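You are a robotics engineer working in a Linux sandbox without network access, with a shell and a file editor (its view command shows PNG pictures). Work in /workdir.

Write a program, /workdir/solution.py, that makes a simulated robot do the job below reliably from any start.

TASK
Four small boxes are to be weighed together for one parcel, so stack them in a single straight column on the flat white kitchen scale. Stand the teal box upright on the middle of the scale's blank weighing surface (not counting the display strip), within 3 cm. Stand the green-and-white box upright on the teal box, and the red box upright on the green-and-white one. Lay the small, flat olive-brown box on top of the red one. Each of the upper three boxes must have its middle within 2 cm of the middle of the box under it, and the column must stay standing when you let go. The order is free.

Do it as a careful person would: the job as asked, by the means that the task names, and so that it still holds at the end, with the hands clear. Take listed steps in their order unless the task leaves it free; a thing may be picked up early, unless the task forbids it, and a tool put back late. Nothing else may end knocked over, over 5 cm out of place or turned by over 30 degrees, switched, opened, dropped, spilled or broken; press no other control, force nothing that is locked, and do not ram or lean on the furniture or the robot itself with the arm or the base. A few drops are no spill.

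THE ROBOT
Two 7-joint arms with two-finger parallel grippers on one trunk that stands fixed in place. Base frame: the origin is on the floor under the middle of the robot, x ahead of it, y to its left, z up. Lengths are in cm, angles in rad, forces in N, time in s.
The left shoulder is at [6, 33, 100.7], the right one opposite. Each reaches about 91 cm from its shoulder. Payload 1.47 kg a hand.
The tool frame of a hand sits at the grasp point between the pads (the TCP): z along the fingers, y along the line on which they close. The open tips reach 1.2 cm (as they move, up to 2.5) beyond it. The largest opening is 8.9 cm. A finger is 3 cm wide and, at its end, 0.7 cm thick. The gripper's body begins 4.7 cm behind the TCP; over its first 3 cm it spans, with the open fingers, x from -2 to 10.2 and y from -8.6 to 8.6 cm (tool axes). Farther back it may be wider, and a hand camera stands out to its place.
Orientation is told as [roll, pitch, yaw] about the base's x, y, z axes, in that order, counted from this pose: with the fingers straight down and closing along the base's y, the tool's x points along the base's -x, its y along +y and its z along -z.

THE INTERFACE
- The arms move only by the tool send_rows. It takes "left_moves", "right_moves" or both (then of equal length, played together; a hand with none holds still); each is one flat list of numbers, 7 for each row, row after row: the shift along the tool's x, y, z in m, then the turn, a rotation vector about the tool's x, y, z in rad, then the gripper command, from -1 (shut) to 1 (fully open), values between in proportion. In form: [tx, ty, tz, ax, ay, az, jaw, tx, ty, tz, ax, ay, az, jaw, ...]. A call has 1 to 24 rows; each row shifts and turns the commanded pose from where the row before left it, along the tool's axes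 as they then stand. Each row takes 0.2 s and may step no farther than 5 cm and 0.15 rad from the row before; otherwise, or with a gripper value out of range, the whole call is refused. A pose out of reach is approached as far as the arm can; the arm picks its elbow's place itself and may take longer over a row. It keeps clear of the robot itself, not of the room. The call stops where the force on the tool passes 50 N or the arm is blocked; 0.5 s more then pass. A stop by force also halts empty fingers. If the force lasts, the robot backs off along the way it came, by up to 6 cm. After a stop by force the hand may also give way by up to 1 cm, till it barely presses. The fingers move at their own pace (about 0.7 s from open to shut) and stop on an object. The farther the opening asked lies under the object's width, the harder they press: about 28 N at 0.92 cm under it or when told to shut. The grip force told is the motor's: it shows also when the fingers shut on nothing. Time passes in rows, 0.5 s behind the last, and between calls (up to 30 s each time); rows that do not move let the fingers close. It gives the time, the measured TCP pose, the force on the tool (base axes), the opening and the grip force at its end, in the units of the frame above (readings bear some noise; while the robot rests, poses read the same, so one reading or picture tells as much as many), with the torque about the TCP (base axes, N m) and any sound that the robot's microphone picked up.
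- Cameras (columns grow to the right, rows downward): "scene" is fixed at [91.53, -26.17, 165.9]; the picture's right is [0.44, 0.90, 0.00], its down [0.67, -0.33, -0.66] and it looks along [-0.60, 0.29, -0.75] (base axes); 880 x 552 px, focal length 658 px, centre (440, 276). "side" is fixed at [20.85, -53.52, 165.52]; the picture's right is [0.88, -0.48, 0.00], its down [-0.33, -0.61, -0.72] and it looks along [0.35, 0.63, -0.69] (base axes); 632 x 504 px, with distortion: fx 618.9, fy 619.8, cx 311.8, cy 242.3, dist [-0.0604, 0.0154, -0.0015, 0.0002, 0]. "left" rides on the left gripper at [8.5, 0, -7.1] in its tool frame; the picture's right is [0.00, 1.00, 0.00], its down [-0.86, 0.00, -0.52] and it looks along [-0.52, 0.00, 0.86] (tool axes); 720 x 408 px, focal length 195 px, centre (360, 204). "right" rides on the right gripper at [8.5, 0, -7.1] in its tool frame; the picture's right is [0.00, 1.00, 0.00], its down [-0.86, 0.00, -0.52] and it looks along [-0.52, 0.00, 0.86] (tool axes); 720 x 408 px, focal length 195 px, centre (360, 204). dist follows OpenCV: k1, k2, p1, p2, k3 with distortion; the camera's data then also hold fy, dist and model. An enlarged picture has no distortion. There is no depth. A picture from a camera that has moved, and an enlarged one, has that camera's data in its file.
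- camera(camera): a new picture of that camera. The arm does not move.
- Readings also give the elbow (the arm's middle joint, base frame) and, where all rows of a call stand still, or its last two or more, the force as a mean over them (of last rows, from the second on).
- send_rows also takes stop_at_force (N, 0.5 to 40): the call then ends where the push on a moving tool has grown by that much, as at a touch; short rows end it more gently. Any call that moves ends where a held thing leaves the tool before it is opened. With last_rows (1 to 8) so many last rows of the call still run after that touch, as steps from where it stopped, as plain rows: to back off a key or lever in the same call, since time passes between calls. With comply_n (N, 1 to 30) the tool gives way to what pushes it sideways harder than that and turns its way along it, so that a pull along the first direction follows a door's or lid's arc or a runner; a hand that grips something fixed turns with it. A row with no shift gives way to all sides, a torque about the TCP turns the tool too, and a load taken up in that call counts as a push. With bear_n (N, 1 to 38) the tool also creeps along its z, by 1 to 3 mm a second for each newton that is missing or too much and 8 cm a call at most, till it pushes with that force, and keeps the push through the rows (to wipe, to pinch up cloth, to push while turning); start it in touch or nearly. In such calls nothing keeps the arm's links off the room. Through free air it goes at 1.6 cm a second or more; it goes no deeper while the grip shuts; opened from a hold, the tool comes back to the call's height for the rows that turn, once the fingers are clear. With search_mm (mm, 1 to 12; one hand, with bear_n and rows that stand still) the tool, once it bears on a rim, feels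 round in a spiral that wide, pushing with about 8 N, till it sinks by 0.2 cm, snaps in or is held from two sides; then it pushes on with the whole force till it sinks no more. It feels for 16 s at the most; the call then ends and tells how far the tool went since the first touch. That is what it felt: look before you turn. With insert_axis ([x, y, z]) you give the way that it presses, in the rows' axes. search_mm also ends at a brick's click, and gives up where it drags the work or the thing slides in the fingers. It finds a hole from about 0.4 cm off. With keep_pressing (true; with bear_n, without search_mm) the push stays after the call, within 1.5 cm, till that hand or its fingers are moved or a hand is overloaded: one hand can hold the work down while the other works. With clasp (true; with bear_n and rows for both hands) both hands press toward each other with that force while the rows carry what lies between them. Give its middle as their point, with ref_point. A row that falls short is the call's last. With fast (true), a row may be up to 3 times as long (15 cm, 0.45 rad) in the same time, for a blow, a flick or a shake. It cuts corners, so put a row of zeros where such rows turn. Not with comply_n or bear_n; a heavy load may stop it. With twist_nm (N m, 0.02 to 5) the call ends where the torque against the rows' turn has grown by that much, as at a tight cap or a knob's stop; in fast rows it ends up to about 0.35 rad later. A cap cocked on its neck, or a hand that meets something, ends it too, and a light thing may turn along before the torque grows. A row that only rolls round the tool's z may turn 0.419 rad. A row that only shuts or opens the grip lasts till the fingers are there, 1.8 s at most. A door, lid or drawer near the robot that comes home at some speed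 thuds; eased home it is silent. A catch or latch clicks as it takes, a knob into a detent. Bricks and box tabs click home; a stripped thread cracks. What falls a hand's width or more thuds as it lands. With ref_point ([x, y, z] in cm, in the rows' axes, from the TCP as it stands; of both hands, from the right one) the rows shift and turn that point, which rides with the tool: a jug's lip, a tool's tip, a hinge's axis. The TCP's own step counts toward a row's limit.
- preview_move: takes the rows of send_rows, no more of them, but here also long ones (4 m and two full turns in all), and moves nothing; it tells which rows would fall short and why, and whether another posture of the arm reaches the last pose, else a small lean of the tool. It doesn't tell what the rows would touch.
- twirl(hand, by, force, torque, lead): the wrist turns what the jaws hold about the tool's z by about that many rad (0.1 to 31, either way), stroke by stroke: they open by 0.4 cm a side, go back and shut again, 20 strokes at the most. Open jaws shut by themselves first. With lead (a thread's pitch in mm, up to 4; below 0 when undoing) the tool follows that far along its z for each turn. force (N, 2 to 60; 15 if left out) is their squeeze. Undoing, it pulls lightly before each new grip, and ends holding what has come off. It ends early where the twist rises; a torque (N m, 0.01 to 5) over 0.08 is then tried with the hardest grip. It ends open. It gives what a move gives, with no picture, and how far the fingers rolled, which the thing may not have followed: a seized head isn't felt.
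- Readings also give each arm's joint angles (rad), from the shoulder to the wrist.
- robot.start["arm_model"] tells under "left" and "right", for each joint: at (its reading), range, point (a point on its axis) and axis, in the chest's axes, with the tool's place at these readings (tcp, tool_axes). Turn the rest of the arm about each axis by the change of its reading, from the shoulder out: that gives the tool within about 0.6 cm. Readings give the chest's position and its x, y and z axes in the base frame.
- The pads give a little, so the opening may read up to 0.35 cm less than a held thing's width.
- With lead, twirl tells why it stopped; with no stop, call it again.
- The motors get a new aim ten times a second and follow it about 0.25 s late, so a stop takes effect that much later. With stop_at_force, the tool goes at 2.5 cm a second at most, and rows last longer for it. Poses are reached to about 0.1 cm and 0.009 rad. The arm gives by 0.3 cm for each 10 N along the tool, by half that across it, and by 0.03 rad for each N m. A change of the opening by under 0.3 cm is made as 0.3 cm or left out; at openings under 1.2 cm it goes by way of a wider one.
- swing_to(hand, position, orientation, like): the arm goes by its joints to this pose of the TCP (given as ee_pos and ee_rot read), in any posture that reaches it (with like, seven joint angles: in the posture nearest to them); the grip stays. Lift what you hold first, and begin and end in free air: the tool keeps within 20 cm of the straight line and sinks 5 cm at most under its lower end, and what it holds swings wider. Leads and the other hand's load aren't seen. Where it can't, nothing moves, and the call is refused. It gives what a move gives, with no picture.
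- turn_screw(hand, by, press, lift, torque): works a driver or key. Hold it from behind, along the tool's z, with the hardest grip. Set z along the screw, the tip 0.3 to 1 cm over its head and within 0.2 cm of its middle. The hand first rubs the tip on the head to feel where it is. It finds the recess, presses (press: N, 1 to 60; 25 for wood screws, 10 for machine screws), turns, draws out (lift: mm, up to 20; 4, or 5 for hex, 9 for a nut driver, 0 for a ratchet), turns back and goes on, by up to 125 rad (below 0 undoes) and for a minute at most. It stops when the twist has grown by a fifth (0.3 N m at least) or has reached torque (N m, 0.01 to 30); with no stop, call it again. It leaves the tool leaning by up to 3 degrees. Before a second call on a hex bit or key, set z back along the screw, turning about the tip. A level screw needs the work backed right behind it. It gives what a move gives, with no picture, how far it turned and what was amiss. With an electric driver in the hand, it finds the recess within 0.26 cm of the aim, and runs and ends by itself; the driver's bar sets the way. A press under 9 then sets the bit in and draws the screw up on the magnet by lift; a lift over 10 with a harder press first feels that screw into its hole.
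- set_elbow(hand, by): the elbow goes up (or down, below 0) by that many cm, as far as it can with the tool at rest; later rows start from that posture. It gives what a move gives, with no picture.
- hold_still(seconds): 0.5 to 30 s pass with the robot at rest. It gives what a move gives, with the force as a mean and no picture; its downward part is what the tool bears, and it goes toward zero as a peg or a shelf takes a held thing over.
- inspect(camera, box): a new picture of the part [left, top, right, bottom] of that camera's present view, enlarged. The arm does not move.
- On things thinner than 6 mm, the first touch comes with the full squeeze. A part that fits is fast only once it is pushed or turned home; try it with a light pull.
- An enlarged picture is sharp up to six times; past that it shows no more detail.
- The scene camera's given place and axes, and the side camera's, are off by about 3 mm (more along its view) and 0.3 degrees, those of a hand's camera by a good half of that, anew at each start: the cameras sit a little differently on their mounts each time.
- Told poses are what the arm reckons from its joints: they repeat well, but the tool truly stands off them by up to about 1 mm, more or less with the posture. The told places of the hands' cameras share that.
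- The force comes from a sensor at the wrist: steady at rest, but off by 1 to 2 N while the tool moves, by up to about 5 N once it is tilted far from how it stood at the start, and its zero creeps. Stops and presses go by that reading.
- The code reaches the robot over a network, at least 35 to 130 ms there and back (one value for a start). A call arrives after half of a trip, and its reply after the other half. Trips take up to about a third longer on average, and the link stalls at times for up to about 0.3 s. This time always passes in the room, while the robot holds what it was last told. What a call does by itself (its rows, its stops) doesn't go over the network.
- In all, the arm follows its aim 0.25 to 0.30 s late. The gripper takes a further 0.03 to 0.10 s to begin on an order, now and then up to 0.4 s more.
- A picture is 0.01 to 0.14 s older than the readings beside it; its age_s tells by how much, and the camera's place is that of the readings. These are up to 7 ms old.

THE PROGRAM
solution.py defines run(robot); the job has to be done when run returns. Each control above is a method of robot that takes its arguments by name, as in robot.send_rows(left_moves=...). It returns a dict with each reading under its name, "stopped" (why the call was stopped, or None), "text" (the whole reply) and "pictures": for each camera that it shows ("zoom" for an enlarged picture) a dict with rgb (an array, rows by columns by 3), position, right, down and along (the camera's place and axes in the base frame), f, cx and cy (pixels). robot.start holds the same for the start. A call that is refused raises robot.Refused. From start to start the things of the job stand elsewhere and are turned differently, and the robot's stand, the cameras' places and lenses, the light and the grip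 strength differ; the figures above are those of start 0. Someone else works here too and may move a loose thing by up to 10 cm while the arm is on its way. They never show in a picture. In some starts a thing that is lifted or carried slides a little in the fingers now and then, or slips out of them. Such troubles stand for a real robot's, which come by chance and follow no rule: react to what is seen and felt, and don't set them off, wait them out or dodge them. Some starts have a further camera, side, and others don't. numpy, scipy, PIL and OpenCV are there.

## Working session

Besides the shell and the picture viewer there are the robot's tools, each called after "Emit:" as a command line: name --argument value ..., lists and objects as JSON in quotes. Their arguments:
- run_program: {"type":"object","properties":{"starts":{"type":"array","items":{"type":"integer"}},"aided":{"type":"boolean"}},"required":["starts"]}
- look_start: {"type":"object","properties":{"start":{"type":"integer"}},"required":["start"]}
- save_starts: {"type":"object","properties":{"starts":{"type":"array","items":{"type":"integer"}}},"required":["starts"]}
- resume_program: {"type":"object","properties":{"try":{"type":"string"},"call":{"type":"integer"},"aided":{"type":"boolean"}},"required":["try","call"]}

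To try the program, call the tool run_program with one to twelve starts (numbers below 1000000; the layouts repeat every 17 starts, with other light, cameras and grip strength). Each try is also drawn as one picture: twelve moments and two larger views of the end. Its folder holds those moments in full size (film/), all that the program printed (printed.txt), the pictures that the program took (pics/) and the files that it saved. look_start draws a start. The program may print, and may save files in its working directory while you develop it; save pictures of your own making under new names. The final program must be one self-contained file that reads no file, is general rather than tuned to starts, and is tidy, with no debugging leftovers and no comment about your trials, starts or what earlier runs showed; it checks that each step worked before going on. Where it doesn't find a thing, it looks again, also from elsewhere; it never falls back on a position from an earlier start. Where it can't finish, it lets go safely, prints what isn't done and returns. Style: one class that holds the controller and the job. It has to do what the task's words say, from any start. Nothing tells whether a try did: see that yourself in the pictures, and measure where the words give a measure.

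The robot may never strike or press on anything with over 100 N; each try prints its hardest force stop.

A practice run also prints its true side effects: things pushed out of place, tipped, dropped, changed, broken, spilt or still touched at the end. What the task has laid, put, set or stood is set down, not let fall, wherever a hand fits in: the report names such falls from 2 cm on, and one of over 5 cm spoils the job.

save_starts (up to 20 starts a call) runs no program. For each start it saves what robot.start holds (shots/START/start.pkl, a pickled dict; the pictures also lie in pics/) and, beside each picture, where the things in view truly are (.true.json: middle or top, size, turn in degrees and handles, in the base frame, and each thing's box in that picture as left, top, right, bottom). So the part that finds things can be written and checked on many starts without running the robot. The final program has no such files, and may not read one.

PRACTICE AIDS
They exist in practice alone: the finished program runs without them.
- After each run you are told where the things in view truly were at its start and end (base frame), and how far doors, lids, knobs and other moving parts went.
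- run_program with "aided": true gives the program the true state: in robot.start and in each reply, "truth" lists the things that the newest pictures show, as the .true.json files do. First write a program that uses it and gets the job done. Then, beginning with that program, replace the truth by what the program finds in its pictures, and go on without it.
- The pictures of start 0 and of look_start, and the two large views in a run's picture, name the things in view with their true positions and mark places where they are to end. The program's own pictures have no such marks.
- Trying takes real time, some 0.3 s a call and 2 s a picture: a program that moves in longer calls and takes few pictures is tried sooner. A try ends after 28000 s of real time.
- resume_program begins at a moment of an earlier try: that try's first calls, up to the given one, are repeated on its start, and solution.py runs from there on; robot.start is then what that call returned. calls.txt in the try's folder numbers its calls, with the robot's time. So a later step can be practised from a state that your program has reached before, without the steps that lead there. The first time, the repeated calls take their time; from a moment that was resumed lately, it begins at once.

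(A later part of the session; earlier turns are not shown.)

View /workdir/runs/012_start204/film.png

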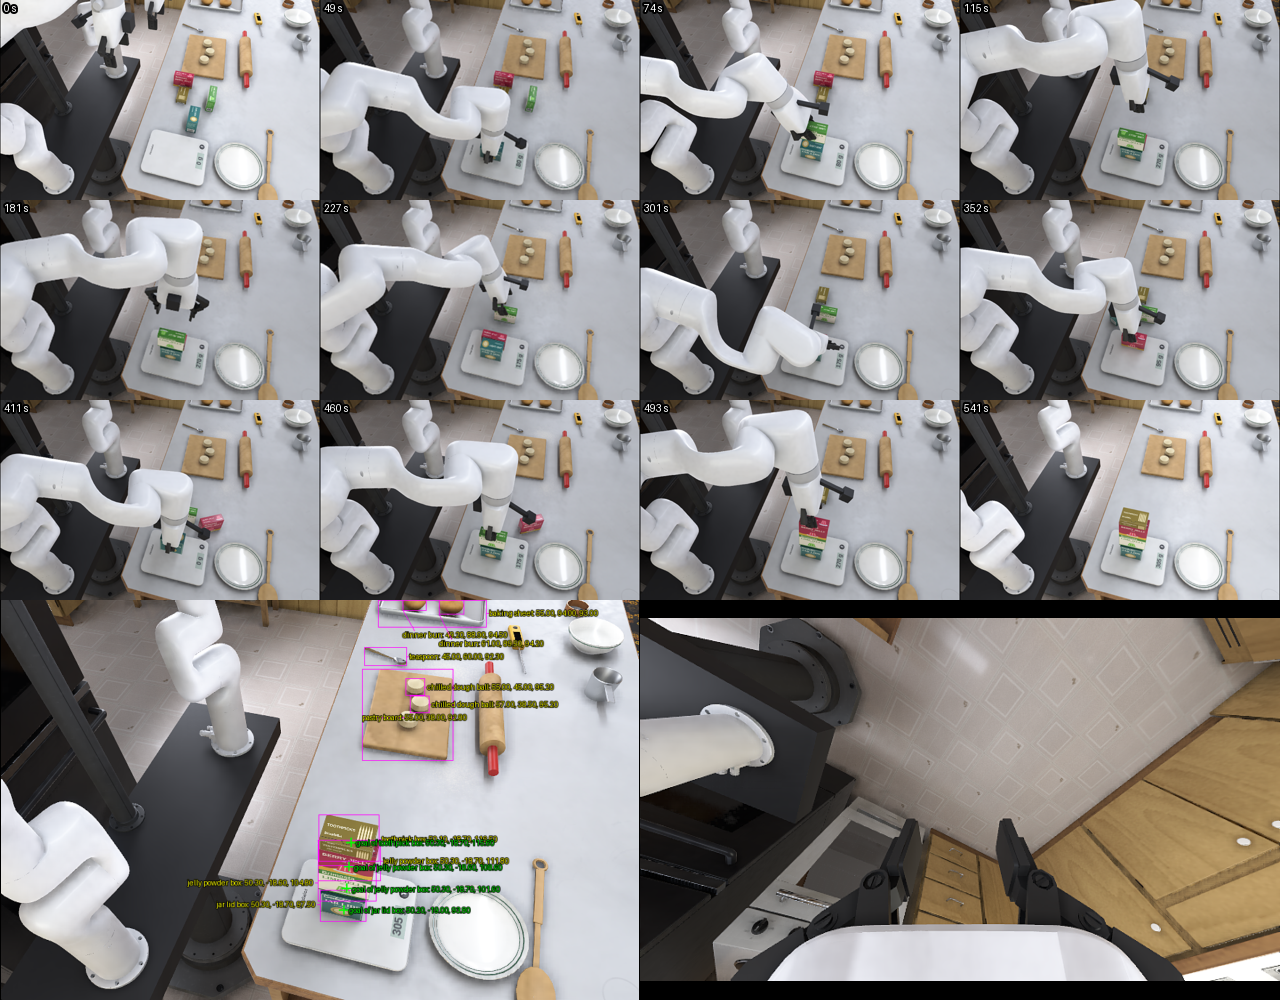

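```bash
cd /workdir && wc -l dev/src.py && sed -n 1,420p dev/src.py
```

```text
1351 dev/src.py
"""Stack four small boxes in one column on the kitchen scale.

Lengths are in cm, angles in rad, poses are 4 x 4 matrices in the base frame.
A box's own axes are x along its length, y through its thickness and z toward its top.

The boxes are found by fitting cuboids to patches of their colours, the scale by matching
its top view. Each move is planned from what was last seen: which arm, how far the hand
leans to gain reach, and whether the box must first be stood up or brought nearer.
"""
import contextlib
import functools
import itertools
from types import SimpleNamespace as Record

import cv2
import numpy as np
from scipy.spatial.transform import Rotation

ORDER = ("teal", "green", "red", "olive")
SIZE = {"teal": np.array([7.5, 4.0, 7.5]), "green": np.array([8.5, 3.0, 7.0]),
        "red": np.array([8.5, 3.0, 7.0]), "olive": np.array([7.5, 4.5, 2.5])}
# Hue and its tolerance in degrees, least saturation, greatest brightness (the counter's is 1).
COLOUR = {"teal": (179, 20, 0.17, 1.3), "green": (108, 26, 0.17, 1.5),
          "red": (345, 10, 0.22, 1.5), "olive": (48, 7.5, 0.27, 1.0)}
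# Print that is not in the box's colour: the face's axis; the print's half width, lower edge and
# upper edge as shares of the face's half size; how densely it covers the face there.
BARCODE, LID = (0, 0.75, -0.88, -0.32, 1.0), (2, 1.0, 0.0, 1.0, 0.15)
PRINT = {"teal": [BARCODE, LID, (1, 0.45, -0.8, -0.1, 1.0), (1, 0.85, 0.2, 0.85, 0.25)],
         "green": [BARCODE, LID, (1, 1.0, -0.9, 0.6, 0.85)],
         "red": [BARCODE, LID, (1, 1.0, -1.0, -0.68, 0.9), (1, 0.85, 0.2, 0.85, 0.2)],
         "olive": [BARCODE, LID]}
# The scale about the middle of its blank surface, x toward the display.
SCALE = Record(height=1.8, back=-9.2, front=12.8, half_width=8.5, corner=1.8,
               display=(9.2, -3.0, 11.6, 3.0), button=(10.4, 5.5, 1.0))
# The part of the room that is searched for the things: lowest and highest corner.
WORKSPACE = np.array([[22.0, -48.0, 84.0], [92.0, 62.0, 125.0]])
# Utensils hang over the left of the counter: the arms keep out of all beyond this corner.
RACK = np.array([35.0, 31.0, 139.5])

HANDS = ("left", "right")
CAMERA = np.array([8.5, 0.0, -7.1])      # a hand camera's place in the tool's axes
SIGHT = np.array([-0.52, 0.0, 0.86])     # and the way it looks
OPEN_VIEW = 0.86       # the share of its picture that lies above the gripper's body
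FULL_OPENING = 8.9
WIDEST_GRIP = 7.6
SQUEEZE = 0.8          # how far the jaws are asked to close under a box's width
PALM = 4.7             # from the TCP back to the gripper's body
CLUTTER_HEIGHT = 7.5   # hand and load travel at least this far over the counter
TRAVEL_MARGIN = 2.5    # and this far from the boxes
WORKING_ROOM = 12.5    # about the column, to be kept free of other boxes
PLAIN_LEANS = (0, 12, 24, 32, 40, -12)         # of the hand, in degrees, the camera going up
TIPPING_LEANS = (45, 55, 65, -45, -35, -25)    # those from which a box is given a quarter turn
MOST_MOVES = 30

X, Y, Z = np.eye(3)
TOOL_AT_ZERO = np.diag([-1.0, 1.0, -1.0])     # the tool's axes at roll = pitch = yaw = 0
CAMERA_AHEAD = np.diag([1.0, -1.0, -1.0])     # fingers down, hand camera toward +x


def turn(axis, angle):
    return Rotation.from_rotvec(np.asarray(axis) * angle).as_matrix()


def make_pose(rotation, position):
    pose = np.eye(4)
    pose[:3, :3], pose[:3, 3] = rotation, position
    return pose


def apply(pose, points):
    return np.asarray(points) @ pose[:3, :3].T + pose[:3, 3]


def shifted(pose, shift):
    return make_pose(pose[:3, :3], pose[:3, 3] + shift)


def nudged(pose, twist):
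    """The pose shifted by twist[:3] and turned by twist[3:] about its own origin."""
    return make_pose(turn(twist[3:], 1.0) @ pose[:3, :3], pose[:3, 3] + twist[:3])


def twist_between(start, end):
    return np.r_[end[:3, 3] - start[:3, 3], Rotation.from_matrix(end[:3, :3] @ start[:3, :3].T).as_rotvec()]


def differ(a, b, distance, angle):
    twist = twist_between(a, b)
    return np.linalg.norm(twist[:3]) > distance or np.linalg.norm(twist[3:]) > angle


def unit(vectors):
    return vectors / np.maximum(np.linalg.norm(vectors, axis=-1, keepdims=True), 1e-9)


def wrap(angle):
    return (angle + np.pi) % (2 * np.pi) - np.pi


def lattice(*axes):
    return np.array(list(itertools.product(*axes)), float)


def thinned(path, count):
    return [path[k] for k in np.unique(np.linspace(0, len(path) - 1, count).round().astype(int))]


def half_height(name, pose):
    return np.abs(pose[2, :3]) @ SIZE[name] / 2


def top(pose, half):
    """The height of a cuboid's highest corner."""
    return pose[2, 3] + np.abs(pose[2, :3]) @ half


def up_axis(pose):
    """The box's own axis, with its sign, that points most nearly up."""
    k = np.abs(pose[2, :3]).argmax()
    return np.eye(3)[k] * np.sign(pose[2, k])


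def levelled(pose):
    up = pose[:3, :3] @ up_axis(pose)
    return nudged(pose, np.r_[0, 0, 0, unit(np.cross(up, Z)) * np.arccos(min(up[2], 1))])


def block_distance(points, pose, half):
    """Distance of points from a cuboid, below nought inside it."""
    excess = np.abs((points - pose[:3, 3]) @ pose[:3, :3]) - half
    return np.linalg.norm(np.maximum(excess, 0), axis=-1) + np.minimum(excess.max(-1), 0)


def corners(name):
    return lattice(*[(-0.5, 0.5)] * 3) * SIZE[name]


@functools.cache
def surface(name, cell, margin=0.0):
    """Points spread over a box's faces, and by a margin beyond their edges, with each face's axis."""
    points, faces = [], []
    for axis, sign in itertools.product(range(3), (1, -1)):
        spans = [np.arange(cell / 2, half + margin, cell) for half in SIZE[name] / 2]
        spans = [np.r_[-span, span] for span in spans]
        spans[axis] = [sign * SIZE[name][axis] / 2]
        points.append(lattice(*spans))
        faces.append(np.full(len(points[-1]), axis))
    return np.concatenate(points), np.concatenate(faces)


def ink(name, points, faces):
    """How densely a box is printed over in other colours at points on its faces."""
    spots, density = points / SIZE[name] * 2, np.zeros(faces.shape)
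    for axis, width, low, high, cover in PRINT[name]:
        across = np.abs(spots[..., 1 if axis == 0 else 0])
        density[(faces == axis) & (across < width) & (spots[..., 2] > low) & (spots[..., 2] < high + 1e-6)] = cover
    return density


# The ways in which a box can rest: upright, on its top, on an end or on a broad face;
# and those in which it can lean with one edge on the ground.
RESTS = [np.eye(3), turn(X, np.pi), turn(Y, np.pi / 2), turn(X, np.pi / 2)]
LEANS = [turn(axis, np.radians(angle)) @ rest for axis, rest in ((X, RESTS[0]), (Y, RESTS[0]), (Y, RESTS[3]))
         for angle in (20, 45, 70, 110, 135, 160)]
# The twists along which a fit may move a box.
FREE = np.eye(6)
LEVEL = FREE[[0, 1, 2, 5]]
ON_LEVEL = FREE[[0, 1, 5]]


class Stacker:
    """Drives the robot and does the job. A step that cannot go on raises RuntimeError."""

    def __init__(self, robot):
        self.robot = robot
        self.readings = robot.start
        self.fixed_cameras = [camera for camera in robot.start["pictures"] if camera not in HANDS]
        self.arms = {hand: self.measure_arm(hand) for hand in HANDS}
        self.aim = {hand: self.tcp(hand) for hand in HANDS}
        self.opening = {hand: FULL_OPENING for hand in HANDS}
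        self.counter = WORKSPACE[0, 2] + 6     # a rough height until the boxes have shown it
        self.counter_weight = 0.0
        self.scale = None                      # pose of the middle of the blank surface
        self.boxes = {}                        # name: pose, as last seen
        self.unseen = set(ORDER)
        self.unsettled = set()                 # boxes that may have fallen, till seen from near
        self.dropped = set()                   # boxes that have slipped out, till set down by hand
        self.load = None                       # the grip on the held box, with its hand
        self.column_yaw = 0.0
        self.footholds = []                    # points that are known to lie on the counter
        self.clearing = None                   # map of the distance to the nearest clutter
        self.setbacks = []                     # hands and tool poses with which taking a box failed

    # ------------------------------------------------------------------ pictures

    def photograph(self, camera, around=None):
        """A new view; that of a fixed camera is enlarged about a point if one is given."""
        if around is None or camera in HANDS:
            return self.digest(camera, self.robot.camera(camera=camera)["pictures"][camera])
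        whole = self.robot.start["pictures"][camera]
        local = np.array([whole["right"], whole["down"], whole["along"]]) @ (around - whole["position"])
        middle = whole["f"] * local[:2] / local[2] + [whole["cx"], whole["cy"]]
        size = np.array(whole["rgb"].shape[1::-1])
        half = np.minimum(size / size[1] * 18 * whole["f"] / local[2], size / 2)
        middle = np.clip(middle, half, size - half)
        box = [int(edge) for edge in np.r_[middle - half, middle + half]]
        return self.digest(camera, self.robot.inspect(camera=camera, box=box)["pictures"]["zoom"])

    def digest(self, camera, picture):
        """White-balance a picture and find the patches of each box's colour in it."""
        rgb, f, cx, cy = picture["rgb"], picture["f"], picture["cx"], picture["cy"]
        if picture.get("dist") is not None:
            lens = np.array([[f, 0, cx - 0.5], [0, picture.get("fy", f), cy - 0.5], [0, 0, 1]])
            ideal = np.array([[f, 0, cx - 0.5], [0, f, cy - 0.5], [0, 0, 1]])
            rgb = cv2.undistort(rgb, lens, np.asarray(picture["dist"], float), None, ideal)
        if camera in HANDS:
            rgb = rgb[:int(OPEN_VIEW * len(rgb))]
        view = Record(camera=camera, origin=np.asarray(picture["position"], float), f=f, centre=np.array([cx, cy]),
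                      axes=np.array([picture["right"], picture["down"], picture["along"]]))
        rgb = cv2.GaussianBlur(rgb.astype(np.float32), (0, 0), 0.6)
        counter = self.sample(view, rgb, lattice(range(38, 76), range(-28, 32), [self.counter]))
        for pixels in (counter, rgb.reshape(-1, 3)[::37]):
            pale = pixels[(pixels.min(1) > 0.6 * pixels.max(1)) & (pixels.max(1) > 80)]
            if len(pale) > 100:
                rgb = rgb / np.median(pale, axis=0)
                break
        view.hsv = cv2.cvtColor(rgb, cv2.COLOR_RGB2HSV)
        h, s, v = cv2.split(view.hsv)
        view.masks = {name: ((np.abs((h - hue + 180) % 360 - 180) < tolerance) & (s > saturation)
                             & (s * v > 0.07) & (v < brightness)).astype(np.uint8)
                      for name, (hue, tolerance, saturation, brightness) in COLOUR.items()}
        view.patches = {name: self.find_patches(view, name) for name in ORDER}
        return view

    @staticmethod
    def sample(view, image, points, outside=0):
        """The image's values where the points appear in it."""
        local = (points - view.origin) @ view.axes.T
        pixels = view.f * local[..., :2] / np.maximum(local[..., 2:], 1e-3) + view.centre - 0.5
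        grid = np.clip(pixels, -9, 9999).astype(np.float32).reshape(len(points), -1, 2)
        values = cv2.remap(image.astype(np.float32), grid, None, cv2.INTER_LINEAR, borderValue=outside)
        return values.reshape(points.shape[:-1] + image.shape[2:])

    @staticmethod
    def rays(view, pixels):
        return unit(np.c_[(pixels + 0.5 - view.centre) / view.f, np.ones(len(pixels))]) @ view.axes

    def find_patches(self, view, name):
        """Rays through the insides and the outlines of the largest patches of a box's colour.

        An outline is left out where the picture ends or another box may be in front."""
        mask = view.masks[name]
        others = sum(cv2.erode(view.masks[other], np.ones((3, 3))) for other in ORDER if other != name)
        others[[0, -1]] = others[:, [0, -1]] = 1
        hidden = cv2.dilate(others, np.ones((9, 9)))
        closed = cv2.morphologyEx(mask, cv2.MORPH_CLOSE, np.ones((3, 3), np.uint8))
        contours = cv2.findContours(closed, cv2.RETR_EXTERNAL, cv2.CHAIN_APPROX_NONE)[0]
        patches = []
        for contour in sorted(contours, key=cv2.contourArea, reverse=True)[:8]:
            area = cv2.contourArea(contour)
            if area < 12:
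                break
            stride = int(np.ceil(np.sqrt(area / 250)))
            filled = cv2.drawContours(np.zeros_like(mask), [contour], 0, 1, cv2.FILLED) & mask
            inside = self.rays(view, np.argwhere(filled[::stride, ::stride])[:, ::-1] * stride)
            outline = contour[::stride, 0]
            outline = self.rays(view, outline[hidden[outline[:, 1], outline[:, 0]] == 0])
            hull = cv2.moments(cv2.convexHull(contour))
            if len(inside):
                patches.append(Record(inside=inside, weight=(stride / view.f) ** 2 * (inside @ view.axes[2]) ** 3,
                                      middle=self.rays(view, np.array([[hull["m10"], hull["m01"]]]) / hull["m00"])[0],
                                      outline=outline, spacing=np.full(len(outline), stride / view.f)))
        return patches

    # ------------------------------------------------------------------ finding the boxes

    @staticmethod
    def trace(name, poses, origin, rays):
        """For each pose: the eye and the rays in the box's axes, and how far each ray
        passes outside the box's silhouette (below nought: inside)."""
        half = SIZE[name] / 2
        eye = (origin - poses[:, :3, 3])[:, None] @ poses[:, :3, :3]
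        local = rays @ poses[:, :3, :3]
        reach = (np.abs(local[..., [1, 2, 0]]) * half[[2, 0, 1]]
                 + np.abs(local[..., [2, 0, 1]]) * half[[1, 2, 0]])
        gaps = (np.abs(np.cross(eye, local)) - reach) / np.sqrt(np.maximum(1 - local ** 2, 1e-6))
        return eye, local, gaps.max(-1)

    def gaps(self, name, pose, view, rays):
        return self.trace(name, pose[None], view.origin, rays)[2][0]

    @staticmethod
    def solid_angles(eyes, points, faces):
        """How large a unit of area looks at points on a box's faces, from eyes in its axes."""
        sights, rows = eyes - points, np.arange(len(points))
        facing = sights[..., rows, faces] * np.sign(points[rows, faces])
        return np.maximum(facing, 0) / np.linalg.norm(sights, axis=-1) ** 3

    @staticmethod
    def colour_rays(name, view):
        """The rays through all patches of a box's colour, and the solid angle that each stands for."""
        patches = view.patches[name]
        return (np.concatenate([patch.inside for patch in patches]),
                np.concatenate([patch.weight for patch in patches]))

    def in_sight(self, name, view, spots):
        """Which of the spots lie in the picture, and not behind another box than the named one."""
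        seen = self.sample(view, view.masks[name], spots, outside=-9) >= 0
        for pose, half in self.blocks(without=name):
            eye = apply(np.linalg.inv(pose), view.origin)
            sights = (spots - view.origin) @ pose[:3, :3] + 1e-9
            near, far = np.sort([(-half - eye) / sights, (half - eye) / sights], axis=0)
            seen &= (near.max(1) > np.minimum(far.min(1), 0.99)) | (near.max(1) < 0)
        return seen

    def match(self, name, view, poses):
        """How well a box at each pose accounts for its colour in the view, from 0 to 1.

        For a single pose, allowance is made for what the view cannot show of it."""
        if not view.patches[name]:
            return np.zeros(len(poses))
        rays, weight = self.colour_rays(name, view)
        eye, local, gaps = self.trace(name, poses, view.origin, rays)
        local = np.where(np.abs(local) < 1e-6, 1e-6, local)
        entry = (-np.sign(local) * SIZE[name] / 2 - eye) / local
        plausible = np.where(ink(name, eye + entry.max(-1, keepdims=True) * local, entry.argmax(-1)) > 0.5, 0.4, 1)
        points, faces = (values[::3] for values in surface(name, 0.5))
        shown = 0.75 * self.solid_angles(eye, points, faces) * (1 - ink(name, points, faces))
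        expected = shown.sum(1)
        if len(poses) == 1:
            expected = np.maximum(shown @ self.in_sight(name, view, apply(poses[0], points)), 0.4 * expected)
        slack = 0.1 + 0.006 * np.linalg.norm(eye, axis=2)
        found = (np.clip(1 - gaps / slack, 0, 1) * plausible) @ weight
        return found / (np.maximum(expected, found) + (gaps < 2.0) @ weight - found + 1e-9)

    def fit(self, name, views, pose, freedom):
        """Move a pose along the given twists till the box's silhouette follows the outlines; judge it.

        Outlines inside the silhouette (print, glare, something in front) count for little, as do
        views in which the box is half hidden. Every camera may stand a little off its told place."""
        seen = []
        for view in views:
            near = [patch for patch in view.patches[name]
                    if len(patch.outline) and np.mean(self.gaps(name, pose, view, patch.inside) < 1.5) > 0.3]
            if near:
                distance = np.linalg.norm(view.origin - pose[:3, 3])
                seen.append(Record(view=view, distance=distance, pixel=distance / view.f,
                                   outline=np.concatenate([patch.outline for patch in near]),
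                                   length=np.concatenate([patch.spacing for patch in near]) * distance))
        count = len(freedom)
        state = np.zeros(count + 3 * len(seen))
        for width in (1.2, 0.8, 0.5, 0.3, 0.15, 0.08) if seen else ():
            trust = np.array([self.match(name, s.view, nudged(pose, state[:count] @ freedom)[None])[0] for s in seen])
            trust = ((trust + 0.01) / (trust.max() + 0.01)) ** 3
            stiffness = np.r_[np.where(np.abs(freedom[:, :3]).any(1), 0.2, 8.0),
                              np.repeat(trust / [(0.15 + 0.005 * s.distance) ** 2 for s in seen], 3)]
            for _ in range(4):
                normal, slope = np.diag(stiffness), stiffness * state
                now = nudged(pose, state[:count] @ freedom)
                probes = np.array([now] + [nudged(now, 0.01 * twist) for twist in FREE])
                for k, s in enumerate(seen):
                    own = slice(count + 3 * k, count + 3 * k + 3)
                    gaps = self.trace(name, probes, s.view.origin + state[own], s.outline)[2] + s.pixel / 2
                    change = (gaps[1:] - gaps[0]).T / 0.01
                    jacobian = np.zeros((len(s.outline), len(state)))
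                    jacobian[:, :count], jacobian[:, own] = change @ freedom.T, -change[:, :3]
                    scale = max(width, 1.5 * s.pixel) * np.where(gaps[0] > 0, 2.0, 1.0)
                    weight = trust[k] * s.length / (1 + (gaps[0] / scale) ** 2) ** 2 / (0.05 + s.pixel) ** 2
                    normal += jacobian.T @ (jacobian * weight[:, None])
                    slope += jacobian.T @ (weight * gaps[0])
                    s.followed = s.length @ (1 / (1 + (gaps[0] / (0.05 + s.pixel)) ** 2))
                state -= np.linalg.solve(normal, slope)
        found = self.judge(name, views, nudged(pose, state[:count] @ freedom))
        found.merit = found.total * sum(s.followed for s in seen)
        return found

    def judge(self, name, views, pose):
        """A pose with its match in each view, the best of them, and their sum by the views' sharpness."""
        matches = np.array([self.match(name, view, pose[None])[0] for view in views])
        sharpness = [min(view.f / np.linalg.norm(view.origin - pose[:3, 3]) / 12, 1) for view in views]
        return Record(pose=pose, matches=matches, best=matches.max(), total=matches ** 2 @ sharpness)

    def seeds(self, name, views):
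        """Places in the workspace at which the views agree on a patch of the box's colour."""
        sights = [(k, view.origin, patch.middle, patch.weight.sum())
                  for k, view in enumerate(views) for patch in view.patches[name][:4]]
        places = [origin + ray * (z - origin[2]) / ray[2] for _, origin, ray, _ in sights
                  for z in np.arange(*WORKSPACE[:, 2]) if ray[2] < -0.05 and z < origin[2]]
        places = np.array([p for p in places if (p >= WORKSPACE[0]).all() and (p <= WORKSPACE[1]).all()])
        if not len(places):
            return []
        votes = np.zeros((len(views), len(places)))
        for k, origin, ray, angle in sights:
            area = angle * ((places - origin) ** 2).sum(1)
            miss = np.linalg.norm(np.cross(places - origin, ray), axis=1)
            votes[k] = np.maximum(votes[k], np.minimum(area / 25, 1) * np.exp(-(miss / 3) ** 2))
        votes, chosen = votes.sum(0) - 0.003 * np.abs(places[:, 2] - self.counter - 3), []
        while len(chosen) < 3 and votes.max() > 0.3:
            chosen.append(places[votes.argmax()])
            votes[np.linalg.norm(places - chosen[-1], axis=1) < 5] = 0
        return chosen

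    def grounded(self, name, pose):
        """A level box, moved up or down onto the nearest thing that it could rest on."""
        def tops(blocks):
            return [top(at, half) for at, half in blocks if block_distance(np.r_[pose[:2, 3], at[2, 3]], at, half) < 0.5]

        heights = (tops(self.blocks(boxes={})) or [self.counter]) + tops(self.blocks(without=name))
        drops = np.array(heights) + half_height(name, pose) - pose[2, 3]
        return shifted(pose, drops[np.abs(drops).argmin()] * Z)

    def settle(self, name, views, pose):
        """Fit a level box, and put it down on what lies just under it."""
        found = self.fit(name, views, pose, LEVEL)
        down = self.grounded(name, found.pose)
        if self.counter_weight and down[2, 3] > found.pose[2, 3] - 1.0:
            return self.fit(name, views, down, ON_LEVEL)
        if self.counter_weight and down[2, 3] < found.pose[2, 3] - 3.0:
            found.merit *= 0.7
        return found
```

```bash
cd /workdir && sed -n 420,880p dev/src.py
```

```text
        return found

    def guesses(self, name, views, places, attitudes):
        """For each place and attitude the best of the rough poses, the best of all first."""
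        options = []
        for place, attitude in itertools.product(places, attitudes):
            poses = np.array([make_pose(turn(Z, yaw) @ attitude, place - drop * Z)
                              for yaw in np.arange(0, 2 * np.pi, np.pi / 8) for drop in (0, 1.5)])
            scores = sum(self.match(name, view, poses) for view in views)
            options.append((scores.max(), poses[scores.argmax()]))
        return [pose for _, pose in sorted(options, key=lambda option: -option[0])]

    def search(self, name, views, rests=RESTS):
        """Look for a box anywhere in the workspace, resting on any of its faces."""
        starts = self.guesses(name, views, self.seeds(name, views), rests)[:6]
        starts += [levelled(self.boxes[name])] if name in self.boxes else []
        return max((self.settle(name, views, pose) for pose in starts),
                   key=lambda f: f.merit * (1.3 if f.pose[2, 2] > 0.9 else 1), default=None)

    def search_fallen(self, name, views):
        """Find a box that may lie or lean in any way, in close views from several sides."""
        level = self.search(name, views)
        starts = self.guesses(name, views, [level.pose[:3, 3] + 0.7 * Z], RESTS + LEANS)[:10] + [level.pose]
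        found = max((self.fit(name, views, pose, FREE) for pose in starts), key=lambda f: f.merit)
        snapped = self.settle(name, views, levelled(found.pose))
        if not differ(found.pose, levelled(found.pose), 1.0, 0.16):
            found = snapped if found.merit > 1.2 * level.merit else max(level, snapped, key=lambda f: f.merit)
        else:
            sunk = self.counter + half_height(name, found.pose) - found.pose[2, 3]
            found = self.fit(name, views, shifted(found.pose, max(sunk, 0) * Z), ON_LEVEL)
            found.merit /= 1.2 if self.propped(name, found.pose) else 1.6
            found = max(level, snapped, found, key=lambda f: f.merit)
        found.pose = self.read_print(name, views, found.pose)
        return found

    def propped(self, name, pose):
        """Whether there is anything that a tilted box could lean on."""
        points = apply(pose, surface(name, 0.5)[0])
        return self.room(points, 0, self.blocks(name)) < 1.0 or self.clutter_distance(points).min() < 0.5

    def read_print(self, name, views, pose):
        """Of the poses in which a box fills about the same room, the one that its print speaks for."""
        points, faces = surface(name, 0.25)
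        misfit, poses = [], []
        for quarters in range(0, 4, 1 if SIZE[name][0] == SIZE[name][2] else 2):
            poses.append(pose @ make_pose(turn(Y, quarters * np.pi / 2), 0))
            spots, error, area = apply(poses[-1], points), 0.0, 1e-9
            for view in views:
                colour = self.sample(view, view.masks[name], spots, outside=-9)
                weight = self.solid_angles(apply(np.linalg.inv(poses[-1]), view.origin), points, faces) * view.f ** 2
                weight *= (colour >= 0) * self.match(name, view, np.array([pose]))[0] ** 2
                error, area = error + weight @ (1 - colour - ink(name, points, faces)) ** 2, area + weight.sum()
            misfit.append(error / area - 0.005 * poses[-1][2, 2])
        return poses[int(np.argmin(misfit))]

    def has_moved(self, name, views, kept, found):
        """Whether a view shows part of a box outside its old silhouette, by more than the camera may be off."""
        for view in itertools.compress(views, found.matches > 0.2):
            rays, weight = self.colour_rays(name, view)
            weight = weight * (self.gaps(name, found.pose, view, rays) < 0)
            slack = 0.3 + 0.009 * np.linalg.norm(view.origin - kept.pose[:3, 3])
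            if weight @ (self.gaps(name, kept.pose, view, rays) > slack) > 0.06 * weight.sum():
                return found.total > 1.15 * kept.total and found.best > 0.33
        return False

    def update_box(self, name, views):
        """Look for a box afresh, and take over its new pose if it has been moved."""
        found = self.search(name, views)
        kept = self.judge(name, views, self.boxes[name]) if name in self.boxes else None
        if found and (self.has_moved(name, views, kept, found) if kept else found.best > 0.45):
            self.boxes[name] = found.pose
            self.unseen.discard(name)
            if kept or found.pose[2, 2] < 0.9:
                self.unsettled.add(name)
        elif kept and kept.best > 0.15:
            self.unseen.discard(name)
        else:
            self.unseen.add(name)

    # ------------------------------------------------------------------ finding the scale

    @staticmethod
    def relief(grey):
        """Local contrast of a top view, evened out so that faint edges count like strong ones."""
        shade = np.log(np.maximum(grey, 0.05))
        return np.tanh((cv2.GaussianBlur(shade, (0, 0), 0.7) - cv2.GaussianBlur(shade, (0, 0), 2.0)) / 0.03)

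    def scale_template(self, yaw, cell):
        gx, gy = np.meshgrid(*[np.arange(-48, 49) * cell] * 2, indexing="ij")
        x, y = gx * np.cos(yaw) + gy * np.sin(yaw), gy * np.cos(yaw) - gx * np.sin(yaw)
        dx = np.maximum(x - SCALE.front, SCALE.back - x) + SCALE.corner
        dy = np.abs(y) - SCALE.half_width + SCALE.corner
        grey = np.where(np.hypot(np.maximum(dx, 0), np.maximum(dy, 0)) < SCALE.corner, 1.0, 0.85)
        x0, y0, x1, y1 = SCALE.display
        grey[(x > x0) & (x < x1) & (y > y0) & (y < y1)] = 0.7
        grey[np.hypot(x - SCALE.button[0], y - SCALE.button[1]) < SCALE.button[2]] = 0.3
        strip = (x > x0 - 1) & (x < x1 + 0.5) & (np.abs(y) < SCALE.half_width - 1)
        template = self.relief(grey) * np.where(strip, 2, 1)
        return (template / np.abs(template).sum()).astype(np.float32)

    @staticmethod
    def plane(height, cell):
        xs, ys = (np.arange(low, high, cell) for low, high in WORKSPACE.T[:2])
        return np.stack(np.meshgrid(xs, ys, [height], indexing="ij"), -1)[:, :, 0]

    def update_scale(self, views):
        """Match the scale's outline, display and button in top views of the counter."""
        cell = 1 / 3
        grid = self.plane(self.counter + SCALE.height, cell)
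        reliefs = []
        for view in views:
            _, s, v = cv2.split(self.sample(view, view.hsv, grid))
            usable = cv2.erode(((v > 0) & (s < 0.3)).astype(np.uint8), np.ones((3, 3)))
            reliefs.append(cv2.copyMakeBorder(self.relief(v) * usable, *[48] * 4, cv2.BORDER_CONSTANT))

        def best(yaws):
            options = []
            for yaw in yaws:
                response = cv2.matchTemplate(sum(reliefs), self.scale_template(yaw, cell), cv2.TM_CCORR)
                options.append((response.max(), yaw, np.unravel_index(response.argmax(), response.shape)))
            return max(options)

        yaw = best(np.radians(np.arange(0, 360, 5)))[1]
        _, yaw, (i, j) = best(yaw + np.radians(np.arange(-3, 4)))
        template = self.scale_template(yaw, cell)
        support = [(relief[i:i + 97, j:j + 97] * template).sum() for relief in reliefs]
        if max(support) > 0.33:
            self.scale = make_pose(turn(Z, yaw), grid[i, j])

    def map_clutter(self, views):
        """Note how far each place on the counter lies from the nearest thing that is not a box."""
        grid = self.plane(self.counter, 0.5)
        odd = seen = 0
        for view in views:
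            _, s, v = cv2.split(self.sample(view, view.hsv, grid))
            marks = (s > 0.16) | (v < 0.55) | (v < 0.8 * cv2.blur(v, (5, 5)))
            valid = v > 0
            for name, pose in self.boxes.items():
                rays = unit(grid - view.origin).reshape(-1, 3)
                valid &= self.gaps(name, pose, view, rays).reshape(v.shape) > 1.0
            odd = odd + (cv2.dilate((marks & valid).astype(np.uint8), np.ones((3, 3))) & valid)
            seen = seen + valid
        self.clearing = 0.5 * cv2.distanceTransform((odd <= 0.6 * seen).astype(np.uint8), cv2.DIST_L2, 3)

    def clutter_distance(self, points):
        cells = np.round((points[:, :2] - WORKSPACE[0, :2]) / 0.5).astype(int)
        return self.clearing[tuple(np.clip(cells, 0, np.array(self.clearing.shape) - 1).T)]

    # ------------------------------------------------------------------ keeping track

    def look(self, hands, around=None):
        """Take new pictures and bring the boxes and the scale up to date."""
        views = [self.photograph(camera, around) for camera in list(hands) + self.fixed_cameras]
        self.take_in(views)
        return views

    def take_in(self, views):
        if not self.counter_weight:
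            self.find_counter(views)
        if self.counter_weight:
            self.update_scale(views)
            for name in ORDER:
                if not self.load or name != self.load.name:
                    self.update_box(name, views)

    def find_counter(self, views):
        found = {name: self.search(name, views, RESTS[:1]) for name in ORDER}
        feet = [f.pose[2, 3] - SIZE[name][2] / 2 for name, f in found.items() if f and f.best > 0.45]
        if len(feet) >= 2:
            self.counter, self.counter_weight = float(np.median(feet)), 0.7

    def refine(self, name, views):
        """Fit a box anew in a close view; if it is level, it also tells the counter's height."""
        found = self.fit(name, views, self.boxes[name], LEVEL)
        rise = found.pose[2, 3] - self.grounded(name, found.pose)[2, 3]
        if abs(rise) < 1.3 and not differ(found.pose, levelled(found.pose), 1.0, 0.01):
            self.counter_weight += 1
            shift = rise / self.counter_weight * Z
            self.counter += shift[2]
            self.scale = shifted(self.scale, shift)
            self.boxes = {other: shifted(pose, shift) for other, pose in self.boxes.items()}
            found = self.settle(name, views, found.pose)
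        self.boxes[name] = found.pose

    def close_view(self, place, earlier=()):
        """A hand camera's view of a place, from another side than the earlier ones; None if none is in reach."""
        options = []
        for hand, heading, lean, distance in itertools.product(HANDS, np.arange(8) * np.pi / 4, (0, 0.5), (22, 32)):
            outward = unit((place - self.arms[hand].shoulder) * [1, 1, 0])
            rotation = turn(np.cross(outward, Z), lean) @ turn(Z, heading) @ CAMERA_AHEAD
            tool = self.above(hand, make_pose(rotation, place - rotation @ (CAMERA + distance * SIGHT)), FULL_OPENING)
            sight = apply(tool, CAMERA) - place
            if all(unit(sight) @ unit(view.origin - place) < 0.8 for view in earlier if view.camera in HANDS):
                strain = self.strain(hand, tool[None], self.blocks())[0]
                options.append((strain + lean + np.linalg.norm(sight) / 20, hand, tool))
        for cost, hand, tool in sorted(options, key=lambda option: option[0])[:6]:
            if np.isfinite(cost):
                self.park(self.other(hand))
                self.set_jaws(hand, FULL_OPENING)
                if self.travel(hand, tool):
                    return self.photograph(hand)
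        return None

    def examine(self, place):
        """Look at a place from near and from several sides, and settle how the boxes there lie."""
        self.park(*HANDS)
        views = [self.photograph(camera, place) for camera in self.fixed_cameras]
        for _ in range(2):
            views += filter(None, [self.close_view(place, views)])
        self.take_in(views)
        for name in ORDER:
            if name in self.unsettled and np.linalg.norm(self.boxes[name][:3, 3] - place) < 10:
                found = self.search_fallen(name, views)
                if found.best > 0.33:
                    self.boxes[name] = found.pose
                    self.unseen.discard(name)
                if name not in self.unseen and np.linalg.norm(self.boxes[name][:3, 3] - place) < 10:
                    self.unsettled.discard(name)

    def missing(self, needed):
        return [name for name in needed if name in self.unseen] + ["scale"] * (self.scale is None)

    def survey(self, needed):
        """Make sure of the scale and the needed boxes, looking from other places if need be."""
        if not self.missing(needed):
            return
        print("Looking from elsewhere for:", ", ".join(self.missing(needed)))
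        self.park(*HANDS)
        views = self.look([])
        for place in lattice((48, 64), (-16, 8, 30), [self.counter]):
            if self.missing(needed):
                views = views[:len(self.fixed_cameras) + 1] + list(filter(None, [self.close_view(place)]))
                self.take_in(views)
        if self.missing(needed):
            raise RuntimeError("not found: " + ", ".join(self.missing(needed)))

    def take_stock(self):
        """Settle how all that may have fallen lies, and make sure of the box that is next."""
        for _ in range(2 * len(ORDER)):
            if self.unsettled:
                self.examine(self.boxes[max(self.unsettled, key=ORDER.index)][:3, 3])
            self.survey(self.unsettled.union(ORDER[self.levels_built():][:1]))
            if not self.unsettled:
                return

    def resting_on(self, name):
        """The other boxes that lie on this one."""
        return self.in_the_way(name, self.boxes[name], 0.0, above_only=True)

    def in_the_way(self, name, pose, margin, above_only=False):
        """The boxes, other than the named one, that take up the room at or over a pose of it."""
        found = []
        for other, where in self.boxes.items():
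            floor = pose[2, 3] + 1 if above_only else pose[2, 3] - half_height(name, pose)
            if other == name or (self.load and other == self.load.name) or where[2, 3] < floor:
                continue
            points = apply(where, lattice(*[np.linspace(-0.45, 0.45, 5)] * 3) * SIZE[other])
            points[:, 2] = pose[2, 3]
            if block_distance(points, pose, SIZE[name] / 2).min() < margin:
                found.append(other)
        return found

    def place_in_column(self, name):
        """The pose that a box is to have, going by the scale or the box under it."""
        level = ORDER.index(name)
        if level == 0:
            return self.column(name, self.column_yaw)[name]
        below = ORDER[level - 1]
        return shifted(levelled(self.boxes[below]), (SIZE[below][2] + SIZE[name][2]) / 2 * Z)

    def levels_built(self):
        """How many boxes, from the scale up, stand as they should."""
        for level, name in enumerate(ORDER):
            if (self.scale is None or name not in self.boxes or name in self.dropped
                    or (self.load and self.load.name == name)):
                return level
            seat = np.linalg.inv(self.place_in_column(name)) @ self.boxes[name]
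            x, y, z = np.abs(seat[:3, 3])
            in_line = np.hypot(x, y) < 2.0 if level == 0 else x < 1.4 and y < 0.9 and abs(seat[0, 1]) < 0.25
            if not (in_line and z < 1.2 and seat[2, 2] > 0.98):
                return level
        return len(ORDER)

    # ------------------------------------------------------------------ reach and room

    def measure_arm(self, hand):
        start = self.robot.start
        model = start["arm_model"][hand]
        points, axis = np.array(model["point"]), np.array(model["tool_axes"])[2]
        back = np.array(model["tcp"]) - points[5]
        return Record(shoulder=start["chest position"] + points[1] @ np.array(start["chest axes"]),
                      upper=np.linalg.norm(points[3] - points[1]), fore=np.linalg.norm(points[4] - points[3]),
                      depth=back @ axis, offset=np.linalg.norm(np.cross(back, axis)))

    def posture(self, hand, tools):
        """The wrist and the elbow for each tool pose, the arm's stretch and the last joint's angle."""
        arm, fingers = self.arms[hand], tools[:, :3, 2]
        flange = tools[:, :3, 3] - arm.depth * fingers
        inward = unit(np.cross(fingers, np.cross(arm.shoulder - flange, fingers)))
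        wrist = flange + arm.offset * inward
        length = np.linalg.norm(wrist - arm.shoulder, axis=1, keepdims=True)
        line = unit(wrist - arm.shoulder)
        along = np.minimum((length ** 2 + arm.upper ** 2 - arm.fore ** 2) / (2 * length), arm.upper)
        elbow = (arm.shoulder + line * along
                 + unit(Z - line * line[:, 2:]) * np.sqrt(np.maximum(arm.upper ** 2 - along ** 2, 0)))
        return Record(flange=flange, wrist=wrist, elbow=elbow, stretch=length[:, 0] / (arm.upper + arm.fore),
                      roll=np.arccos(np.clip(-(inward * tools[:, :3, 0]).sum(1), -1, 1)))

    def forearm_room(self, hand, arm, blocks):
        """For each posture, how far the forearm stays from the column wherever the robot puts the elbow."""
        tall = [block for block in blocks if top(*block) > self.counter + 12]
        if not tall:
            return np.inf
        shoulder = self.arms[hand].shoulder
        line = unit(arm.flange - shoulder)
        root = arm.elbow + 7 * unit(np.cross(line, np.cross(Z, line)))
        points = np.array([arm.wrist + share * (root - arm.wrist) - shoulder for share in (0, 0.25, 0.5, 0.75)])
        along = (points * line).sum(-1, keepdims=True) * line
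        swung = [shoulder + along + np.cos(swivel) * (points - along) + np.sin(swivel) * np.cross(line, points)
                 for swivel in np.linspace(-1.2, 1.2, 5)]
        return self.room(np.concatenate(swung).transpose(1, 0, 2), np.tile([9.5, 10, 9, 8], 5), tall)

    def strain(self, hand, tools, blocks):
        """What each tool pose costs the arm; infinite if out of reach or too near the utensils or the column."""
        arm = self.posture(hand, tools)
        joints = np.stack([arm.flange, arm.wrist, (arm.wrist + arm.elbow) / 2 + 4 * Z], 1)
        headroom = np.linalg.norm(np.maximum(RACK - joints, 0), axis=2).min(1) - 5.5
        cost = 12 * np.maximum(arm.stretch - 0.9, 0) + 6 * np.maximum(0.5 - arm.stretch, 0) + (arm.roll / 3) ** 4
        possible = (arm.stretch < 0.985) & (arm.stretch > 0.33) & (arm.roll < 2.75) & (headroom > 0)
        return np.where(possible & (self.forearm_room(hand, arm, blocks) > 0), cost, np.inf)

    @staticmethod
    def finger_reach(opening):
        return np.interp(opening, [3.0, 4.9, 6.5, 8.9], [2.5, 2.3, 1.95, 1.2])

    def hand_spheres(self, opening):
        """Balls (x, y, z, radius) in the tool's axes that fill out the hand, the fingertips first."""
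        tip, pad, knuckle = self.finger_reach(opening), opening / 2, 4.6 + 0.36 * opening
        half = [(x, pad + 0.4, tip - 0.4, 0.45) for x in (-1.2, 1.2)]
        half += [(x, pad + 0.75, tip - back, 0.75) for x in (-0.9, 0.9) for back in (1.7, 3.2)]
        half += [(0, pad + 0.9, tip - 4.5, 1.1), (0, (pad + 0.9 + knuckle) / 2, tip - 6, 1.1),
                 (0, knuckle, tip - 7.5, 1.1), (0, 3, -6.9, 2.3), (0, 2, -10.5, 3.3), (0, 1.3, -14, 4)]
        middle = [(0, 0, -6.9, 2.3), (-4.3, 0, -10, 2.4), (9.2, 0, -8.3, 2), (6, 0, -10.5, 1),
                  (0, 0, -18, 4.2), (0, 0, -23, 5.5)]
        return np.array([(x, side * y, z, r) for x, y, z, r in half for side in (-1, 1)] + middle)

    def outline(self, hand, tools, opening):
        """Centres (one set for each tool pose) and radii of balls round the hand and the forearm."""
        spheres = self.hand_spheres(opening)
        centres = spheres[:, :3] @ tools[:, :3, :3].transpose(0, 2, 1) + tools[:, None, :3, 3]
        arm = self.posture(hand, tools)
        forearm = np.stack([arm.wrist + share * (arm.elbow - arm.wrist) for share in (0, 0.2, 0.4, 0.6)], 1)
        return np.concatenate([centres, forearm], 1), np.r_[spheres[:, 3], [6.5] * 4]

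    def blocks(self, without=None, boxes=None):
        """The known things on the counter, each as a cuboid's pose and half size."""
        held = self.load.name if self.load else None
        found = [(pose, SIZE[name] / 2) for name, pose in (self.boxes if boxes is None else boxes).items()
                 if name not in (without, held)]
        if self.scale is not None:
            middle = apply(self.scale, [(SCALE.front + SCALE.back) / 2, 0, -SCALE.height / 2])
            found.append((make_pose(self.scale[:3, :3], middle),
                          np.array([(SCALE.front - SCALE.back) / 2, SCALE.half_width, SCALE.height / 2])))
        return found

    @staticmethod
    def room(centres, radii, blocks):
        """For each set of balls, its least distance from the cuboids."""
        gaps = [(block_distance(centres, pose, half) - radii).min(-1) for pose, half in blocks]
        return np.min(gaps + [np.full(centres.shape[:-2], np.inf)], axis=0)

    def travel_heights(self, hand, tools, opening, load, blocks):
        """For each tool pose, the least height at which hand and load are free to move about.

        The load has to clear the boxes even if it slides down to the fingertips."""
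        centres, radii = self.outline(hand, tools, opening)
        lowest = (centres[..., 2] - radii).min(1)
        if load:
            points = apply(np.linalg.inv(load.pose), lattice(*[(-0.5, 0, 0.5)] * 3) * SIZE[load.name])
            points = points @ tools[:, :3, :3].transpose(0, 2, 1) + tools[:, None, :3, 3]
            lowest = np.minimum(lowest, points[..., 2].min(1))
            centres = np.concatenate([centres, points - max(load.depth - TRAVEL_MARGIN, 0) * Z], 1)
            radii = np.r_[radii, np.zeros(points.shape[1])]
        floor = self.counter + CLUTTER_HEIGHT - lowest
        rises = floor[:, None] + np.arange(0, 36, 0.5)
        raised = centres[:, None] + rises[..., None, None] * Z
        blocked = self.room(raised, radii, blocks) < TRAVEL_MARGIN
        steps = np.where(blocked.any(1), blocked.shape[1] - blocked[:, ::-1].argmax(1), 0)
        return tools[:, 2, 3] + floor + 0.5 * steps

    def above(self, hand, tool, opening=None, load=None, blocks=None):
        """The lowest pose at or straight over this one from which the hand may travel."""
        height = self.travel_heights(hand, tool[None], opening or self.opening[hand], load,
                                     self.blocks() if blocks is None else blocks)[0]
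        return shifted(tool, max(height - tool[2, 3], 0) * Z)

    def route(self, hand, start, end, opening, load):
        """A way between two poses: an arc about the shoulder that rises over what is in the way."""
        shoulder = self.arms[hand].shoulder

        def polar(pose):
            x, y = pose[:2, 3] - shoulder[:2]
            heading, roll, lean = Rotation.from_matrix(pose[:3, :3] @ CAMERA_AHEAD).as_euler("ZXY")
            return np.array([np.arctan2(y, x), np.hypot(x, y), wrap(heading - np.arctan2(y, x)), roll, lean])

        first, last = polar(start), polar(end)
        extent = np.abs(last - first) @ [max(first[1], last[1]), 1, 10, 10, 10]
        shares = np.linspace(0, 1, int(extent / 2) + 2)
        options = []
        for pull, slope in itertools.product((0, 8, 16, 24) if extent > 12 else (0,), (0.8, 4.0)):
            bearing, radius, heading, roll, lean = (first + shares[:, None] * (last - first)).T
            radius = np.maximum(radius - pull * np.sin(np.pi * shares), np.minimum(radius, 30))
            tools = np.tile(np.eye(4), (len(shares), 1, 1))
            tools[:, :3, :3] = (Rotation.from_euler("ZXY", np.c_[heading + bearing, roll, lean]).as_matrix()
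                                @ CAMERA_AHEAD)
            tools[:, :3, 3] = shoulder + radius[:, None] * np.c_[np.cos(bearing), np.sin(bearing), 0 * bearing]
            heights = self.travel_heights(hand, tools, opening, load, self.blocks())
            heights = np.max([heights, np.r_[heights[1:], 0], np.r_[0, heights[:-1]]], axis=0)
            heights[[0, -1]] = np.maximum(heights[[0, -1]], [start[2, 3], end[2, 3]])
            apart = np.abs(shares[:, None] - shares) * extent
            tools[:, 2, 3] = (heights - slope * apart).max(1)
            path = np.concatenate([start[None], tools, end[None]])
            awkward = np.isinf(self.strain(hand, tools, self.blocks())).sum()
            length = np.linalg.norm(np.diff(path[:, :3, 3], axis=0), axis=1).sum()
            options.append((100 * awkward + length + (pull if load else 0), list(path[1:])))
        return [path for _, path in sorted(options, key=lambda option: option[0])]

    # ------------------------------------------------------------------ moving

    @staticmethod
    def other(hand):
        return HANDS[1 - HANDS.index(hand)]

    def tcp(self, hand):
        rotation = Rotation.from_euler("xyz", self.readings[hand + "_ee_rot"]).as_matrix()
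        return make_pose(rotation @ TOOL_AT_ZERO, self.readings[hand + "_ee_pos"])

    def rows(self, hand, poses):
        rows, jaw = [], float(np.clip(2 * self.opening[hand] / FULL_OPENING - 1, -1, 1))
        for before, after in zip([self.aim[hand]] + poses, poses):
            step = np.linalg.inv(before) @ after
            rows += [*step[:3, 3] / 100, *Rotation.from_matrix(step[:3, :3]).as_rotvec(), jaw]
        return {hand + "_moves": [float(value) for value in rows]}

    @staticmethod
    def paced(path, step, ease):
        """Poses along a path, a row apart, that start and end gently if asked to."""
        twists = np.array([twist_between(a, b) for a, b in zip(path, path[1:])])
        lengths = np.maximum(np.linalg.norm(twists[:, :3], axis=1) / step,
                             np.linalg.norm(twists[:, 3:], axis=1) / 0.14) + 1e-9
        marks = np.r_[0, np.cumsum(lengths)]
        count = int(np.ceil(marks[-1] + 1.9 * ease))
        speeds = np.minimum(np.minimum(np.arange(1, count + 1), np.arange(count, 0, -1)), 3 if ease else 1)
        poses = []
        for mark in np.cumsum(speeds) / speeds.sum() * marks[-1]:
            k = min(np.searchsorted(marks, mark) - 1, len(lengths) - 1)
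            poses.append(nudged(path[k], twists[k] * (mark - marks[k]) / lengths[k]))
        return poses

    def follow(self, hand, path, step, force=None):
        """Move through the poses; False if a touch, a slip or anything else ends it early."""
```

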